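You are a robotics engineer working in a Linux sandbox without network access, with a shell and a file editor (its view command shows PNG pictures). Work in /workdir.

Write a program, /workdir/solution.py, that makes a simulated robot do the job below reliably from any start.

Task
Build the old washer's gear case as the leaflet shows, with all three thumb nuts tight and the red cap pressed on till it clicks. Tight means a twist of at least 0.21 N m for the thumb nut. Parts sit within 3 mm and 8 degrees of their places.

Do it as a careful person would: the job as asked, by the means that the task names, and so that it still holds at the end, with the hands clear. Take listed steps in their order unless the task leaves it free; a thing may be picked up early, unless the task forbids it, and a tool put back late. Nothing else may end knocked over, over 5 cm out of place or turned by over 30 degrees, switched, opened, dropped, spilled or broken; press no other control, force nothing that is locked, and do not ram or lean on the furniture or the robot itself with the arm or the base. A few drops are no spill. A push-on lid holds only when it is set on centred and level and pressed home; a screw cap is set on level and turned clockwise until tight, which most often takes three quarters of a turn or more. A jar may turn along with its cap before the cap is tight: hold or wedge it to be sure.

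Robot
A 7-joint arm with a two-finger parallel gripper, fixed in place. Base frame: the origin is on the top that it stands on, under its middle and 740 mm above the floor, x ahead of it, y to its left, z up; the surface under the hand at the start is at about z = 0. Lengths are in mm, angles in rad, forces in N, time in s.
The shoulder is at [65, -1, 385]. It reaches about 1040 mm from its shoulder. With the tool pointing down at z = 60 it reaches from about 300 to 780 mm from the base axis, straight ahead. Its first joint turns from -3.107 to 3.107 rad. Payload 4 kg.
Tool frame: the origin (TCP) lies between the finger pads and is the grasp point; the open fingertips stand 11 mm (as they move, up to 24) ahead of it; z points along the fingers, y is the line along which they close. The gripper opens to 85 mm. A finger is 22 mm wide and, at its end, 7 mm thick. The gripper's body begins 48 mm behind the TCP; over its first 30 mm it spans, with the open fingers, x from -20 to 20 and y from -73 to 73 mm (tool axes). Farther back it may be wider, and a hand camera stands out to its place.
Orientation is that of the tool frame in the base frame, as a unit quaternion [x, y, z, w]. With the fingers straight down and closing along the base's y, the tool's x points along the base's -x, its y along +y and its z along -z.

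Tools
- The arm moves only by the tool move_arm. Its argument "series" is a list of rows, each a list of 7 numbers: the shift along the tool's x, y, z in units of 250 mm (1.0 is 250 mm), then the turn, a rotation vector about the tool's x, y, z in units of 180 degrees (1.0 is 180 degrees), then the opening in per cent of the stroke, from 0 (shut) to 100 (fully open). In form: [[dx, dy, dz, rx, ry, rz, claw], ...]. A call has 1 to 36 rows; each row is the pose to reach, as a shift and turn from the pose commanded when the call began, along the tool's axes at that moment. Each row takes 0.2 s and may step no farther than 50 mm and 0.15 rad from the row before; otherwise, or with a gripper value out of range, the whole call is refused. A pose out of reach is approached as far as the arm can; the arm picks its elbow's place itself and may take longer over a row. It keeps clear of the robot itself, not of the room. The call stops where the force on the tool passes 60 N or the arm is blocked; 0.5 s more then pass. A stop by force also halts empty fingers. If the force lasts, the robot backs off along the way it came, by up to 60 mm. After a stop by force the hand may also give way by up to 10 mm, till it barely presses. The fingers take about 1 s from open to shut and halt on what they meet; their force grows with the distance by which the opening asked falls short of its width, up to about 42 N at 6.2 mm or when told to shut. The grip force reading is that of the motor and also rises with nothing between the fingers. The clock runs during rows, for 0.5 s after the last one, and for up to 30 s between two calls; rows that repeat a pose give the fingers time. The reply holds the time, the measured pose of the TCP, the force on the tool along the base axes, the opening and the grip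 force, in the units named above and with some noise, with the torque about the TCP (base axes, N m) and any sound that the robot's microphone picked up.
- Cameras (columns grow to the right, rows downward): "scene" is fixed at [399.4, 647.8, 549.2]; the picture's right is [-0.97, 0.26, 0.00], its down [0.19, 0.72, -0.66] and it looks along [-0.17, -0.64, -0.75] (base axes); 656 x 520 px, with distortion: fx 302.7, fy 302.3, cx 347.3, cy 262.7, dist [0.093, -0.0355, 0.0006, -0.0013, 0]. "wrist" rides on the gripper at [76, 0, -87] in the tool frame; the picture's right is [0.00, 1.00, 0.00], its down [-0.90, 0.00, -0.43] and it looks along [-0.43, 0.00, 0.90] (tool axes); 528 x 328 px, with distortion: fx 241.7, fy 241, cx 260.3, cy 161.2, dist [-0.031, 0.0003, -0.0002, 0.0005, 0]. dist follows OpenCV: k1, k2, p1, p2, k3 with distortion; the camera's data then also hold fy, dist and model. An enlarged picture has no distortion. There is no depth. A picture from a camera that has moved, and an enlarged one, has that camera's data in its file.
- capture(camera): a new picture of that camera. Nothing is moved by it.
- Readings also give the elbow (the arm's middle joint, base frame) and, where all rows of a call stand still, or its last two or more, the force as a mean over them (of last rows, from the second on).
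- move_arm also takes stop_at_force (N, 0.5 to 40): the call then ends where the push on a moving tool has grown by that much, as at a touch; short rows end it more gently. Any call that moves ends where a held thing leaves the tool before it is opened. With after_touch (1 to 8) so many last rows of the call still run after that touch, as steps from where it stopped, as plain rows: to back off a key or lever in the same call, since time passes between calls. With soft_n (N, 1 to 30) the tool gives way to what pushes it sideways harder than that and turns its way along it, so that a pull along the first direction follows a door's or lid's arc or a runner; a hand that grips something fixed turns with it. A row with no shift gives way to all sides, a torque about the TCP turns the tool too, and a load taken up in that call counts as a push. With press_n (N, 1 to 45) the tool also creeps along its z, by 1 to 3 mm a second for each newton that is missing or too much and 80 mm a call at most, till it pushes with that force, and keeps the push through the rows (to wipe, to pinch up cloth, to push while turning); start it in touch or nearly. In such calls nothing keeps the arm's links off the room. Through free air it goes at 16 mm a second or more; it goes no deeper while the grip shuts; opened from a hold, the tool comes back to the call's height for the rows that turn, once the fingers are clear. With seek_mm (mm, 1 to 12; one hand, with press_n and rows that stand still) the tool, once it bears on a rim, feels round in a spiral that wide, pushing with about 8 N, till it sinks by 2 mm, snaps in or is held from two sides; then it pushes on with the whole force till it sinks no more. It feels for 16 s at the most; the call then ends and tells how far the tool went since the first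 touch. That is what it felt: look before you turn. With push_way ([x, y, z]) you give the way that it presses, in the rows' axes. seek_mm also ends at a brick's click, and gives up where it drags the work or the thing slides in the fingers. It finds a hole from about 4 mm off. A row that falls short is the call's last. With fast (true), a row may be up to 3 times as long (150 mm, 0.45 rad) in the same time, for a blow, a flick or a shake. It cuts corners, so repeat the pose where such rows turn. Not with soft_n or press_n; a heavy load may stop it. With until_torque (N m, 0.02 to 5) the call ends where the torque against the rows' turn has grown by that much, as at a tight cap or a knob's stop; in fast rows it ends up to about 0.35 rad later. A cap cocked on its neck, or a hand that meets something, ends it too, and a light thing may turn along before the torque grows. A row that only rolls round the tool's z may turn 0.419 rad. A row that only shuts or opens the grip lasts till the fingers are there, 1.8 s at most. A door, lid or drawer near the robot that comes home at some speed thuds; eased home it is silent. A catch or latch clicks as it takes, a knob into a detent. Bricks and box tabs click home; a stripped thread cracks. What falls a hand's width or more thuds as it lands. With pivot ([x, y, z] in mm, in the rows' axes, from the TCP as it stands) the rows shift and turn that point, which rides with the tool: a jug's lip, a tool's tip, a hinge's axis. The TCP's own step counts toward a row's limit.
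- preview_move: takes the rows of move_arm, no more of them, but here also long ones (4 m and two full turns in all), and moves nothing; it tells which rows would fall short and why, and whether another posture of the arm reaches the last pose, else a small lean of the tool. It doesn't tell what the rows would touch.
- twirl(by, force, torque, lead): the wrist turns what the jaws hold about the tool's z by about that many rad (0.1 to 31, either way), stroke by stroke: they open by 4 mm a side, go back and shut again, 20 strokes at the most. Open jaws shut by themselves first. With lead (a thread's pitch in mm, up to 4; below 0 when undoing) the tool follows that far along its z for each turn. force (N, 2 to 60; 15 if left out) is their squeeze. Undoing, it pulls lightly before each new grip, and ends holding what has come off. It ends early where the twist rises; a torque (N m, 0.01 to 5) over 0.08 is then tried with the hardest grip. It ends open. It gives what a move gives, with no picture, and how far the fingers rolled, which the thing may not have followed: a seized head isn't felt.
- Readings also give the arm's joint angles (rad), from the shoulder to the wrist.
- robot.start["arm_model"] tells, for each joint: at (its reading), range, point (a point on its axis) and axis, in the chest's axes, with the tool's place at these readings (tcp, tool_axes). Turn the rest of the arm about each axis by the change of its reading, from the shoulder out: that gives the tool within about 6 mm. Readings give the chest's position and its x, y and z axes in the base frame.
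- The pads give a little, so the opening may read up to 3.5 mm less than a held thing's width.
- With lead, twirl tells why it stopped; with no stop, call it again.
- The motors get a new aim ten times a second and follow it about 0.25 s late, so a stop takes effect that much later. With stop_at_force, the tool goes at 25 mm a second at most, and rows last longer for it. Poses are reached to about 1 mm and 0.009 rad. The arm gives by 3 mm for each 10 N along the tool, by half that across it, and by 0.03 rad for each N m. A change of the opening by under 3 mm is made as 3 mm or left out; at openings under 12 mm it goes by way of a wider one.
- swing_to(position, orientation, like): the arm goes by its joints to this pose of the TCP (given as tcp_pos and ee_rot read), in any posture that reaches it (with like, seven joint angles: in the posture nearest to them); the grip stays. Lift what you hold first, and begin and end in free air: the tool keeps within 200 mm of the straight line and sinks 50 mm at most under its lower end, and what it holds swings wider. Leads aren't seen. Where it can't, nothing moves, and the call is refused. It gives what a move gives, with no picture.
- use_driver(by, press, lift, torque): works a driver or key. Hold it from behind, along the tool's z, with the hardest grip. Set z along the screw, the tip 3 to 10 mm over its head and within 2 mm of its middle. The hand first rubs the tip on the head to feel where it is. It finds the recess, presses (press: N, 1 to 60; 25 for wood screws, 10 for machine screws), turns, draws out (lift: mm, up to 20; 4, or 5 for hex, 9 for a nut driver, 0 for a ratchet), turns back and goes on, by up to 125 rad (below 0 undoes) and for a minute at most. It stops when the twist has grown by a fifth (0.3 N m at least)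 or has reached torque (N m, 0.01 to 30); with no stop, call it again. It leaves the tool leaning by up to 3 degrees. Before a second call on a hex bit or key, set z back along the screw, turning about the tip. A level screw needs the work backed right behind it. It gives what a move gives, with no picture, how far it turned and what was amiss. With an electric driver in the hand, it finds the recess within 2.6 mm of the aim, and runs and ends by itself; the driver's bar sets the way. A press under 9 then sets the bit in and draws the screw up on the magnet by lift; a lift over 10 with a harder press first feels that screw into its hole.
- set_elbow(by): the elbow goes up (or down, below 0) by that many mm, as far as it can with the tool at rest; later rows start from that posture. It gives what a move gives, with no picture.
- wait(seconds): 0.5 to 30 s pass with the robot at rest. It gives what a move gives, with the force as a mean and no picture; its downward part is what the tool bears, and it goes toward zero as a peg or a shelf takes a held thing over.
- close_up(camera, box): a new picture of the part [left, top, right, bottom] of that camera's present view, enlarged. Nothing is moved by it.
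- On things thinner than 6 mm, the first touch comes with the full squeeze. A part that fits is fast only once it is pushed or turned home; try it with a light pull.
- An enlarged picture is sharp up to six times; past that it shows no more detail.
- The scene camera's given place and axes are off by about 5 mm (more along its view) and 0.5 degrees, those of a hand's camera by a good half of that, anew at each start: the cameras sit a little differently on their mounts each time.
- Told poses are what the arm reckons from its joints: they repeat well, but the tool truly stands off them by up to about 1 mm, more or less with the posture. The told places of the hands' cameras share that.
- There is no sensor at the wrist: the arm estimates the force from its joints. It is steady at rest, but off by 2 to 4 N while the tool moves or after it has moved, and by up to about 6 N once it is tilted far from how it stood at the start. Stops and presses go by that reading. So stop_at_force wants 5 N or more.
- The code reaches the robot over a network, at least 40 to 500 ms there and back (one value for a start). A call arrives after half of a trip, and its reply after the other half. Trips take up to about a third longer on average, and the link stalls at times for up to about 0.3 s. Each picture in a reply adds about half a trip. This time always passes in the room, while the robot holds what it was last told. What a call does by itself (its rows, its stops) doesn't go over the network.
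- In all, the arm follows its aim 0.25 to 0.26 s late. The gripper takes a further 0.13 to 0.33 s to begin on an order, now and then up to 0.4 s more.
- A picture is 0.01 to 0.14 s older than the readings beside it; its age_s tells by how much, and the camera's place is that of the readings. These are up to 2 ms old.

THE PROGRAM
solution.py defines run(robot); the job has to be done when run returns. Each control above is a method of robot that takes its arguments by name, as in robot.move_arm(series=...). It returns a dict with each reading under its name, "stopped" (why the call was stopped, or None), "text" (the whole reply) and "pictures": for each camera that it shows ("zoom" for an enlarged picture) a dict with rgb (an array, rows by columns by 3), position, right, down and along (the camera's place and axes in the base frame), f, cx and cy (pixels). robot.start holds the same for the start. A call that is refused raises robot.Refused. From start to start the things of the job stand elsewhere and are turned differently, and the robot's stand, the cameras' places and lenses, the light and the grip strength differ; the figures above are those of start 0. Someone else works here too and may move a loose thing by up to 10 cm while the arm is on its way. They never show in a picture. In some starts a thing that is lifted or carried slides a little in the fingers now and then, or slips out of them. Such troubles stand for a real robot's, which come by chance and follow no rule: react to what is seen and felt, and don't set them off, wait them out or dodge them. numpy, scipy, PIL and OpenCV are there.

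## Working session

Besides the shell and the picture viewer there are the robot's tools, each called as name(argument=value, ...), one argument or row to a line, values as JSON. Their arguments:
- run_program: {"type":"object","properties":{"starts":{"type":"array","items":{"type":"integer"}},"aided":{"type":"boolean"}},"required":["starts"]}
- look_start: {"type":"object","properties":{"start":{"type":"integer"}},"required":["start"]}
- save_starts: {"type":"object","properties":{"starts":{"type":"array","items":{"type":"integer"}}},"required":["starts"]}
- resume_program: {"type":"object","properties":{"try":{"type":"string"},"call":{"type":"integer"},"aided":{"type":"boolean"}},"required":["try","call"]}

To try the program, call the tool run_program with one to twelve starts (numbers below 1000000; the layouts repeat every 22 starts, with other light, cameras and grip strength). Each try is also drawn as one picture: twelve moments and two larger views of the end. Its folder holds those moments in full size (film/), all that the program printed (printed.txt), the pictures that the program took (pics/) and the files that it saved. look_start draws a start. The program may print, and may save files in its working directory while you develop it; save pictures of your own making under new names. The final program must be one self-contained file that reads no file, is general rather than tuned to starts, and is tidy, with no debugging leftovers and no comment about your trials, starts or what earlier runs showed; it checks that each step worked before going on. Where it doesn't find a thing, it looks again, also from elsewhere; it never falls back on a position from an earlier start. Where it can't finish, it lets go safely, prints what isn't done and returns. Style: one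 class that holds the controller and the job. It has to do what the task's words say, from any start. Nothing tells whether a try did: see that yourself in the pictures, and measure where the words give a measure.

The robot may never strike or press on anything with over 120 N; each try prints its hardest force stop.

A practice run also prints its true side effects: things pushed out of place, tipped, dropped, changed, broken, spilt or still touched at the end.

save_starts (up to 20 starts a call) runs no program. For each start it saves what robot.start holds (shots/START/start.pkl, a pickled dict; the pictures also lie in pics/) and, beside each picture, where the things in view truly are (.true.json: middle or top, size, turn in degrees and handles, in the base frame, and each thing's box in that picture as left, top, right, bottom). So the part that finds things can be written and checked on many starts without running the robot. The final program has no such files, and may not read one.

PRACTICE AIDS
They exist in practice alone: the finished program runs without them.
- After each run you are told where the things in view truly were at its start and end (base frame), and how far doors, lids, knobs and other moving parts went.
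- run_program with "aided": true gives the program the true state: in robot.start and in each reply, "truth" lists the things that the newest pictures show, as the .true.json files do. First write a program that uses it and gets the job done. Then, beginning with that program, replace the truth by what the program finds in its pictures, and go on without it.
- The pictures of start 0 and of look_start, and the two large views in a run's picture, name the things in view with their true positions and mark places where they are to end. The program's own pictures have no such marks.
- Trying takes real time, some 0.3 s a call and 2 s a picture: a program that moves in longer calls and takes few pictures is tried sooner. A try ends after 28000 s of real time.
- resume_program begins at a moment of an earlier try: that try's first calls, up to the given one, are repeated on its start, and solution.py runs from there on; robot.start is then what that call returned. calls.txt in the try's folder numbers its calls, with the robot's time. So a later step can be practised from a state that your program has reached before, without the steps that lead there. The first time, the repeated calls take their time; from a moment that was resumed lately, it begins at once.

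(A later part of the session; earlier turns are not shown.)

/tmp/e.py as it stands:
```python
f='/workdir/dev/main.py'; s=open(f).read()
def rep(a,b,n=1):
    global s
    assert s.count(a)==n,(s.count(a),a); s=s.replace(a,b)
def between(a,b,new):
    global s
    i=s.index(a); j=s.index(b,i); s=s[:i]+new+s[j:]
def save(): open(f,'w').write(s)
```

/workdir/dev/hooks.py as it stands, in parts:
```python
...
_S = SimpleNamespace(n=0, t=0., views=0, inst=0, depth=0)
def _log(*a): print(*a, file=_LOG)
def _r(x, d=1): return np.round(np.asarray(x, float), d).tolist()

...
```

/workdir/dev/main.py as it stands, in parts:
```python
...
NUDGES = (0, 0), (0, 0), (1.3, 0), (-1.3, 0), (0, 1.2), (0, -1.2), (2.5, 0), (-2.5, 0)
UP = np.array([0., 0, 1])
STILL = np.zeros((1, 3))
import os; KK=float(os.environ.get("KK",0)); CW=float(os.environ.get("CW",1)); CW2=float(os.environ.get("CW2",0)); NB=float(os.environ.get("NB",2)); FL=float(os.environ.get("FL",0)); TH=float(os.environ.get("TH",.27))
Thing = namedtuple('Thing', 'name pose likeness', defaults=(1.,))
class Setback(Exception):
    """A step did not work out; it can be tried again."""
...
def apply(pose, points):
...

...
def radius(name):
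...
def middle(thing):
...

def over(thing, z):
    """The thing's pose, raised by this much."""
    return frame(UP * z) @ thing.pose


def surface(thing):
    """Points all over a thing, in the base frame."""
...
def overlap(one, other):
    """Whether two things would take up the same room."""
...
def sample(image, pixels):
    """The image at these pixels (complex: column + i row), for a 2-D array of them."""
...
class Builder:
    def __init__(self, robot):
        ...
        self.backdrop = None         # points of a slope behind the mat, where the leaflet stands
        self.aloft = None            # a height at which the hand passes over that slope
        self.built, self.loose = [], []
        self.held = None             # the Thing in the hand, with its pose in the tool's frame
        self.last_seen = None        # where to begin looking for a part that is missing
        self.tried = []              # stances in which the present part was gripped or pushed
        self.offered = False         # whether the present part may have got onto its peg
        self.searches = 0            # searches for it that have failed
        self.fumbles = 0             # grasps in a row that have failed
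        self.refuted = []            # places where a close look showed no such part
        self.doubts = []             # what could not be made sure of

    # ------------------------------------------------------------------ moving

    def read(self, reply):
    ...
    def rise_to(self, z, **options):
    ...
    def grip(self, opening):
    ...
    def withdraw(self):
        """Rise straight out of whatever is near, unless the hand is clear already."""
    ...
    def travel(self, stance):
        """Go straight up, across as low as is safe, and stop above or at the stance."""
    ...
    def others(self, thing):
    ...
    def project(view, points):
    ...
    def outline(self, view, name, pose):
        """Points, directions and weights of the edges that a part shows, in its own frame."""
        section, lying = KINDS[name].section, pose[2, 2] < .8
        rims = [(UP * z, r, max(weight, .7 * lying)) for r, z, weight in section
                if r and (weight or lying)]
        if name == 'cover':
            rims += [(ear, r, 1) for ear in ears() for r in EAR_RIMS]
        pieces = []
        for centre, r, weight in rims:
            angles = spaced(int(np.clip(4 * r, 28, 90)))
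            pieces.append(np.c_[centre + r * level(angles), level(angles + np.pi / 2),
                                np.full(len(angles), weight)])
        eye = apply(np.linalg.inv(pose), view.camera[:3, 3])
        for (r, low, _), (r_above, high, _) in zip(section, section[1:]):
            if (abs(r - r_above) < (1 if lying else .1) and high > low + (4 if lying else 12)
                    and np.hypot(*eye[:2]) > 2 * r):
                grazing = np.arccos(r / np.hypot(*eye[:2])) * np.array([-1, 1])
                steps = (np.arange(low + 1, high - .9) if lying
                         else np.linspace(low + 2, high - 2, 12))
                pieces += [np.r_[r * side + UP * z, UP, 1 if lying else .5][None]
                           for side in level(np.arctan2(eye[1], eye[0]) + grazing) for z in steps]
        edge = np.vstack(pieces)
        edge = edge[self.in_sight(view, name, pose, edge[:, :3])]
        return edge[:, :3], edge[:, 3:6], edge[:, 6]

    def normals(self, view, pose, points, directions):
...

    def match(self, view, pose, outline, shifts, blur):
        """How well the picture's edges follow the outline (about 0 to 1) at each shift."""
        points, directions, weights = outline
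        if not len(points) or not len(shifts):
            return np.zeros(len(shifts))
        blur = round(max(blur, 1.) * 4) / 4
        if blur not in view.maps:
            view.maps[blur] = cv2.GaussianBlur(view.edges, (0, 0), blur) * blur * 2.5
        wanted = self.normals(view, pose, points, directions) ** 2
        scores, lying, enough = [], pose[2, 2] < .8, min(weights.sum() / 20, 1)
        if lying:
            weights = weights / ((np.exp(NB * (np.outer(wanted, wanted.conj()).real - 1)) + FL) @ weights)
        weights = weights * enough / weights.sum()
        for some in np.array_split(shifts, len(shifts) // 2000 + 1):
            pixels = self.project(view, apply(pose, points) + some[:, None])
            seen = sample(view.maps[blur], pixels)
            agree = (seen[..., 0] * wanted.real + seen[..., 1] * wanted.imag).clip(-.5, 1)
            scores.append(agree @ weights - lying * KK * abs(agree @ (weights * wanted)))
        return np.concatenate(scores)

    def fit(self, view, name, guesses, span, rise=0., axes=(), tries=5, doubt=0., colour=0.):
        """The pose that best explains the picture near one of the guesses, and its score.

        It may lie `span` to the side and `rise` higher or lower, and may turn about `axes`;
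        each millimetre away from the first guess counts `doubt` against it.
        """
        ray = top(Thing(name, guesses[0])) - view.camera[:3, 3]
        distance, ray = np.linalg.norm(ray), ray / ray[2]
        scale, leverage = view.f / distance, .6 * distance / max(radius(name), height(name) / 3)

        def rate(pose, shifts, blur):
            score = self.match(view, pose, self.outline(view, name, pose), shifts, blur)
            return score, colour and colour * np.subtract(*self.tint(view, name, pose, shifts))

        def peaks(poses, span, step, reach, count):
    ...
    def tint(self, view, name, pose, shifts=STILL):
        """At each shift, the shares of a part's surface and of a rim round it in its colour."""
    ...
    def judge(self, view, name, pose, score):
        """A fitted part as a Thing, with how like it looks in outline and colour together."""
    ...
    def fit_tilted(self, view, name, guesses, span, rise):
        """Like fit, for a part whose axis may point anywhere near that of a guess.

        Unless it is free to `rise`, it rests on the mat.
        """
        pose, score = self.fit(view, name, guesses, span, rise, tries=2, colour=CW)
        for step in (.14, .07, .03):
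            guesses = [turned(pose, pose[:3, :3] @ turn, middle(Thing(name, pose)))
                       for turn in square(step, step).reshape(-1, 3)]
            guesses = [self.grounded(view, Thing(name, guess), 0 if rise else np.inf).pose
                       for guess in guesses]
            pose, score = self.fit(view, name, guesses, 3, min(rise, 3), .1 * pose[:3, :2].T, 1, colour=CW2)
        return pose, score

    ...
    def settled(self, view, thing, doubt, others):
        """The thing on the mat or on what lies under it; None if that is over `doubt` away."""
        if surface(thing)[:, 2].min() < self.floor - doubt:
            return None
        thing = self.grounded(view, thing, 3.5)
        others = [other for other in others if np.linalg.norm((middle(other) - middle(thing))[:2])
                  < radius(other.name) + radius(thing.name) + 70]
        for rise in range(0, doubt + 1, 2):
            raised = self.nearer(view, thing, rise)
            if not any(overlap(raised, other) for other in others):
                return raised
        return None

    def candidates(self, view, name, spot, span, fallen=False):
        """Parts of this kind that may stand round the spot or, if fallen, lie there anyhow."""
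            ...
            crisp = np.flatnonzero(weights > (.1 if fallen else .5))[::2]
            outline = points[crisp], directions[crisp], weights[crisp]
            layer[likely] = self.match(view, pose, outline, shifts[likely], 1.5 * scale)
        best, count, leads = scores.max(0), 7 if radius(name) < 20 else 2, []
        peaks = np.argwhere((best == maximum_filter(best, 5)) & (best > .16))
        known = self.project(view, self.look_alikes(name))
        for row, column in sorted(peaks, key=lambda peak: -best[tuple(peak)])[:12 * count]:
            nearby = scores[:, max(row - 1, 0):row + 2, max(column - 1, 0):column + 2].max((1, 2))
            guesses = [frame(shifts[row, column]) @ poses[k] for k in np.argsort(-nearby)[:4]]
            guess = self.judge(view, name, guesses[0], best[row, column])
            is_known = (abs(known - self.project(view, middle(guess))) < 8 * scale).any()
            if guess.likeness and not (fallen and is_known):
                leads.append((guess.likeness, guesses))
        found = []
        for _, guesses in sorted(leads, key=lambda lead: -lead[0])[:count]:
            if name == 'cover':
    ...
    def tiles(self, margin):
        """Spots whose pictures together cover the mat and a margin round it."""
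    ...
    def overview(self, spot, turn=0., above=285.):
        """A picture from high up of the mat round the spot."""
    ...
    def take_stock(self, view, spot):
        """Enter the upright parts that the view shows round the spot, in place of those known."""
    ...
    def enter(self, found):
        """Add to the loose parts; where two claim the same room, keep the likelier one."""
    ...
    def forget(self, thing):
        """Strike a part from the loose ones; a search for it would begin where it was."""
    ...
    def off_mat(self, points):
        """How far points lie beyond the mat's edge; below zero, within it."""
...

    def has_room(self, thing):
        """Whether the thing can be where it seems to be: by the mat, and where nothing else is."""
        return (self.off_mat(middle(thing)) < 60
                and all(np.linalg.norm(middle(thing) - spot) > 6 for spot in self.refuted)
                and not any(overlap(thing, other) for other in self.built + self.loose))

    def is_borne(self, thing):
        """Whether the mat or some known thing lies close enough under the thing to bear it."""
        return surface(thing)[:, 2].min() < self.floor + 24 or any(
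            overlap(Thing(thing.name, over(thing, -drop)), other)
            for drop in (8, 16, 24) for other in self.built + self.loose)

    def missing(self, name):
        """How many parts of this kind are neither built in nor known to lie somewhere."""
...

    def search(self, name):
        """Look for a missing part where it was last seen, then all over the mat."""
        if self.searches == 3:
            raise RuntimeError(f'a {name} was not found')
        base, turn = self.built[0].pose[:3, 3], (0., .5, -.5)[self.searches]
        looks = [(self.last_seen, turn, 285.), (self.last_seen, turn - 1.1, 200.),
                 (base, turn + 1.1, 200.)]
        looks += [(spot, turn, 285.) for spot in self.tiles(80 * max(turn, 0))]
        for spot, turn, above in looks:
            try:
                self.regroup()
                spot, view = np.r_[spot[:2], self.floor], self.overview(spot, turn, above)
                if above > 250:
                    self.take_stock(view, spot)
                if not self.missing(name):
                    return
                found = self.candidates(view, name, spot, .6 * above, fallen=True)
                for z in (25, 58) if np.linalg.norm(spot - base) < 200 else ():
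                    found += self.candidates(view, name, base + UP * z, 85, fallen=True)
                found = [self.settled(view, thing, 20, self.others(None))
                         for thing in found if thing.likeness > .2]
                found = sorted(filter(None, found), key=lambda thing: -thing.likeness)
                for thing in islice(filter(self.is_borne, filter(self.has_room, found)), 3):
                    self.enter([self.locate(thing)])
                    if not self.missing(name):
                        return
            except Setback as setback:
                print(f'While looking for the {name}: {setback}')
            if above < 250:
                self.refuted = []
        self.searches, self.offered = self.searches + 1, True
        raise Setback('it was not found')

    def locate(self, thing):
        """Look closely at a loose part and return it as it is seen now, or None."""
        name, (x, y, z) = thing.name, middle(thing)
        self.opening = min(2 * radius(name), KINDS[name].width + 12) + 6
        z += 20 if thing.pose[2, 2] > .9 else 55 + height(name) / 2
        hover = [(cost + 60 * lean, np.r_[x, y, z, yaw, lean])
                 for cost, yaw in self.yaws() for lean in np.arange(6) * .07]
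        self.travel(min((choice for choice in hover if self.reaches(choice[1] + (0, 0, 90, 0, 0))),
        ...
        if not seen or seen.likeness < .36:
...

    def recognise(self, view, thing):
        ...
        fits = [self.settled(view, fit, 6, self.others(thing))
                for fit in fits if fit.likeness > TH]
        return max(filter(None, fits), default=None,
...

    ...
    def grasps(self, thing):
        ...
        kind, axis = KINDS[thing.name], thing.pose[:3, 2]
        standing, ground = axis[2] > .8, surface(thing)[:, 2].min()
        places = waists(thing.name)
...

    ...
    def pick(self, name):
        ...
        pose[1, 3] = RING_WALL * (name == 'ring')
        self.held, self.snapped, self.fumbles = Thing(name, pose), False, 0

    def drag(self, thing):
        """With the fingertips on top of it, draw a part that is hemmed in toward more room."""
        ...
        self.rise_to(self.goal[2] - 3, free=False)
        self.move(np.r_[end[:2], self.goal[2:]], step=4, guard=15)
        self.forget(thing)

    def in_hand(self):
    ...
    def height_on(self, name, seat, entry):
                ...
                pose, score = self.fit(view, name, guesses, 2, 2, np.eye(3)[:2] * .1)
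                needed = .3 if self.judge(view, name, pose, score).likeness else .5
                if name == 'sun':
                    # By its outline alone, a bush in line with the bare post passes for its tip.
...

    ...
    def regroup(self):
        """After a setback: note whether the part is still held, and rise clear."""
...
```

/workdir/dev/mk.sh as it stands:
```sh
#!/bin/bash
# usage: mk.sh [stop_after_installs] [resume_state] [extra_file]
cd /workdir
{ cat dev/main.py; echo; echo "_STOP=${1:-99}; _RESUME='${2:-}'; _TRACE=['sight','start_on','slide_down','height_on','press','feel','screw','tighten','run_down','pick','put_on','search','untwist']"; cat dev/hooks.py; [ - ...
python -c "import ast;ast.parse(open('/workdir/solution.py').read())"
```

```bash
cd /workdir && python - <<'E'
exec(open('/tmp/e.py').read())
import re
s=re.sub(r'import os; KK=.*\n','',s)
between("    def match(self","    def fit(self",'''    def match(self, view, pose, outline, shifts, blur):
        """How well the picture's edges follow the outline (about 0 to 1) at each shift."""
        points, directions, weights = outline
        if not len(points) or not len(shifts):
            return np.zeros(len(shifts))
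        blur = round(max(blur, 1.) * 4) / 4
        if blur not in view.maps:
            view.maps[blur] = cv2.GaussianBlur(view.edges, (0, 0), blur) * blur * 2.5
        wanted = self.normals(view, pose, points, directions) ** 2
        scores, enough = [], min(weights.sum() / 20, 1)
        if is_lying(pose):
            # All directions count alike, or any two parallel lines would pass for a pair of rims.
            weights = weights / (np.exp(1.5 * np.outer(wanted, wanted.conj()).real) @ weights)
        for some in np.array_split(shifts, len(shifts) // 2000 + 1):
            seen = sample(view.maps[blur], self.project(view, apply(pose, points) + some[:, None]))
            agree = (seen[..., 0] * wanted.real + seen[..., 1] * wanted.imag).clip(-.5, 1)
            scores.append(enough * agree @ weights / weights.sum())
        return np.concatenate(scores)

''')
rep("KINDS[name].section, pose[2, 2] < .8","KINDS[name].section, is_lying(pose)")
rep("standing, ground = axis[2] > .8,","standing, ground = not is_lying(thing.pose),")
rep('''def over(thing, z):''','''def is_lying(pose):
    return pose[2, 2] < .8


def over(thing, z):''')
rep('''        It may lie `span` to the side and `rise` higher or lower, and may turn about `axes`;
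        each millimetre away from the first guess counts `doubt` against it.
''','''        It may lie `span` to the side and `rise` higher or lower, and may turn about `axes`;
        each millimetre away from the first guess counts `doubt` against it, and filling a patch
        of the part's colour counts `colour` for it.
''')
rep("tries=2, colour=CW)","tries=2, colour=.4)")
rep(", 1, colour=CW2)",", 1)")
rep("fit.likeness > TH]","fit.likeness > .29]")
rep("np.argsort(-nearby)[:4]]","np.argsort(-nearby)[:12]]")
rep("                needed = .3 if self.judge(view, name, pose, score).likeness else .5\n",
"""                (inside,), _ = self.tint(view, name, pose)
                needed = np.clip(.65 - .5 * inside, .38 if name == 'ring' else .3, .5)
""")
rep('''        if surface(thing)[:, 2].min() < self.floor - doubt:
''','''        if surface(thing)[:, 2].min() < self.floor - doubt or self.off_mat(middle(thing)) > 60:
''')
between("    def has_room(","    def is_borne(",'''    def has_room(self, thing):
        """Whether the thing can be where it seems to be: by the mat, and where nothing else is."""
        place = middle(thing)
        fitted = [middle(other) for other in self.built if other.name == thing.name]
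        return (self.off_mat(place) < 60
                and all(np.linalg.norm(place - spot) > 6 for spot in self.refuted)
                and all(np.linalg.norm((place - spot)[:2]) > 10 for spot in fitted)
                and not any(overlap(thing, other) for other in self.built + self.loose))

''')
between("    def search(","    def locate(",'''    def search(self, name):
        """Look for a missing part where it was last seen, then all over the mat.

        A doubtful find counts only if the whole round shows nothing better.
        """
        if self.searches == len(ASPECTS):
            raise RuntimeError(f'a {name} was not found')
        turn, finds = ASPECTS[self.searches], []
        looks = [(self.last_seen, turn, 285.), (self.last_seen, turn - 1.1, 200.),
                 (middle(self.built[0]), turn + 1.1, 200.)]
        looks += [(spot, turn, 285.) for spot in self.tiles(80 * max(turn, 0))]
        for spot, turn, above in looks:
            try:
                self.regroup()
                spot, view = np.r_[spot[:2], self.floor], self.overview(spot, turn, above)
                if above > 250:
                    self.take_stock(view, spot)
                if not self.missing(name):
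                    return
                for seen in filter(None, map(self.locate, self.leads(view, name, spot, above))):
                    finds.append(seen)
                    if seen.likeness > .34 and self.has_room(seen):
                        return self.enter([seen])
            except Setback as setback:
                print(f'While looking for the {name}: {setback}')
            if above < 250:
                self.refuted = []
        self.enter(finds)
        if self.missing(name):
            self.searches, self.offered = self.searches + 1, True
            raise Setback('it was not found')

    def leads(self, view, name, spot, above):
        """The three likeliest ways in which a part may have fallen, in a view round the spot."""
        base = self.built[0].pose[:3, 3]
        found = self.candidates(view, name, spot, .6 * above, fallen=True)
        for z in (25, 58) if np.linalg.norm(spot - base) < 200 else ():
            found += self.candidates(view, name, base + UP * z, 85, fallen=True)
        found = [self.settled(view, thing, 20, self.others(None))
                 for thing in found if thing.likeness > .2]
        found = sorted(filter(None, found), key=lambda thing: -thing.likeness)
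        return islice(filter(self.is_borne, filter(self.has_room, found)), 3)

''')
rep('''        hover = [(cost + 60 * lean, np.r_[x, y, z, yaw, lean])
''','''        hover = [(cost + 60 * lean, np.r_[x, y, z, yaw + ASPECTS[self.searches], lean])
''')
rep("UP = np.array([0., 0, 1])\n","ASPECTS = 0., .5, -.5        # how the hand is turned in the first, second and third search\nUP = np.array([0., 0, 1])\n")
save()
E
grep -n 'KK\|CW\|NB\|TH\b' dev/main.py; export OMP_NUM_THREADS=1 OPENBLAS_NUM_THREADS=1; python dev/t28.py 96,118,146,161,192,346,351,407,429;  python dev/t27.py 025 027 028 | cut -c1-150
```

```text
96bu 6s .31+ .31+ .25+ .24+ .23+ | 118pl 17s .36* .34 .32 .21 .21 | 146bu 6s .68 .40* .39* .24 .24 | 161pl 19s .64* .28+ .27+ .25 .25 | 192bu 3s .76 .67 .48* .24 .22+ | 346nu 4s .52 .21+ .19 | 351nu 2s .64 .22+ | 407nu 3s .59 .23+ | 429nu 3s .57 .36* .25+ | [] least [(np.float64(0.33), 'planet'), (np.float64(0.33), 'planet'), (np.float64(0.37), 'planet'), (np.float64(0.4), 'planet')]
bearing 125 [0.2, 0.21, 0.21] 0.69 BAD [(0.43, [99, 351]), (0.42, [99, 351]), (0.42, [98, 351]), (0.41, [224, 351])]
bush 166 [0.45, 0.45, 0.46] 0.645 BAD [(0.08, [-43, 227]), (0.07, [-44, 226]), (0.06, [747, 274]), (0.05, [751, 291])]
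planet 165 [0.23, 0.33, 0.33] 0.51 BAD [(0.28, [530, 469]), (0.28, [481, 470]), (0.28, [480, 470]), (0.28, [473, 470])]
sun 66 [0.44, 0.44, 0.46] 0.52 BAD [(0.36, [526, 471]), (0.35, [527, 472]), (0.34, [525, 472]), (0.34, [92, 462])]
ring 33 [0.43, 0.49, 0.51] 0.62 BAD [(0.34, [350, 352]), (0.29, [350, 352]), (0.29, [350, 352]), (0.29, [349, 353])]
cover 33 [0.4, 0.43, 0.43] 0.47 BAD [(0.15, [349, 342]), (0.14, [350, 343]), (0.14, [350, 342]), (0.14, [350, 341])]
nut 99 [0.54, 0.54, 0.55] 0.76 BAD [(0.54, [527, 471]), (0.51, [528, 471]), (0.48, [526, 471]), (0.47, [164, 250])]
seal 31 [0.71, 0.72, 0.73] 0.77 BAD []
pulley 33 [0.62, 0.67, 0.69] 0.78 BAD [(0.19, [218, 466]), (0.19, [211, 464]), (0.18, [218, 464]), (0.18, [211, 465])]
cap 66 [0.6, 0.6, 0.61] 0.66 BAD []
```

```bash
cd /workdir && python - <<'E'
exec(open('/tmp/e.py').read())
rep("for thing in found if thing.likeness > .2]","for thing in found if thing.likeness > .16]")
rep('''            self.fumbles = 0
            self.drag(seen)
''','''            self.fumbles = 0
            try:
                self.drag(seen)
            finally:
                self.forget(seen)
''')
rep('''step=4, guard=15)
        self.forget(thing)
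''','''step=4, guard=15)
''')
rep("        self.held, self.snapped, self.fumbles = Thing(name, pose), False, 0\n","        self.held, self.snapped, self.fumbles, self.searches = Thing(name, pose), False, 0, 0\n")
save()
E
cat > dev/x_drop2.py <<'E'

_pick0 = Builder.pick
def _pick(self, name):
    _pick0(self, name)
    if not hasattr(_S, 'todo'):
        _S.rng = np.random.default_rng(int(_os.getcwd().split('start')[-1]) + _SEED)
        _S.todo = set(_S.rng.choice(np.arange(1, 20), 4, replace=False).tolist()); _log('TODO', _S.todo)
    if _S.inst not in _S.todo: return
    _S.todo.discard(_S.inst); rng = _S.rng; base = self.built[0].pose[:3, 3]
    self.withdraw()
    spot = self.goal[:3] + rng.uniform(.15, .8) * (base - self.goal[:3])
    lean = rng.choice([-.55, 0, .5]) if radius(name) < 20 else 0
    self.travel(np.r_[spot[:2], self.goal[2] + rng.uniform(0, 15), self.goal[3], lean])
    self.grip(self.gap + 14); self.held = None; self.last_seen = self.tool[:3, 3].copy()
    _log('DD', name, _r(self.last_seen, 0), lean)
    self.rise_to(self.goal[2] + 30)
    raise Setback('forced drop')
Builder.pick = _pick
_SEED = 0
E
cp dev/main.py dev/main_v8.py; dev/mk.sh 99 "" dev/x_drop2.py
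```

```text
(no output)
```

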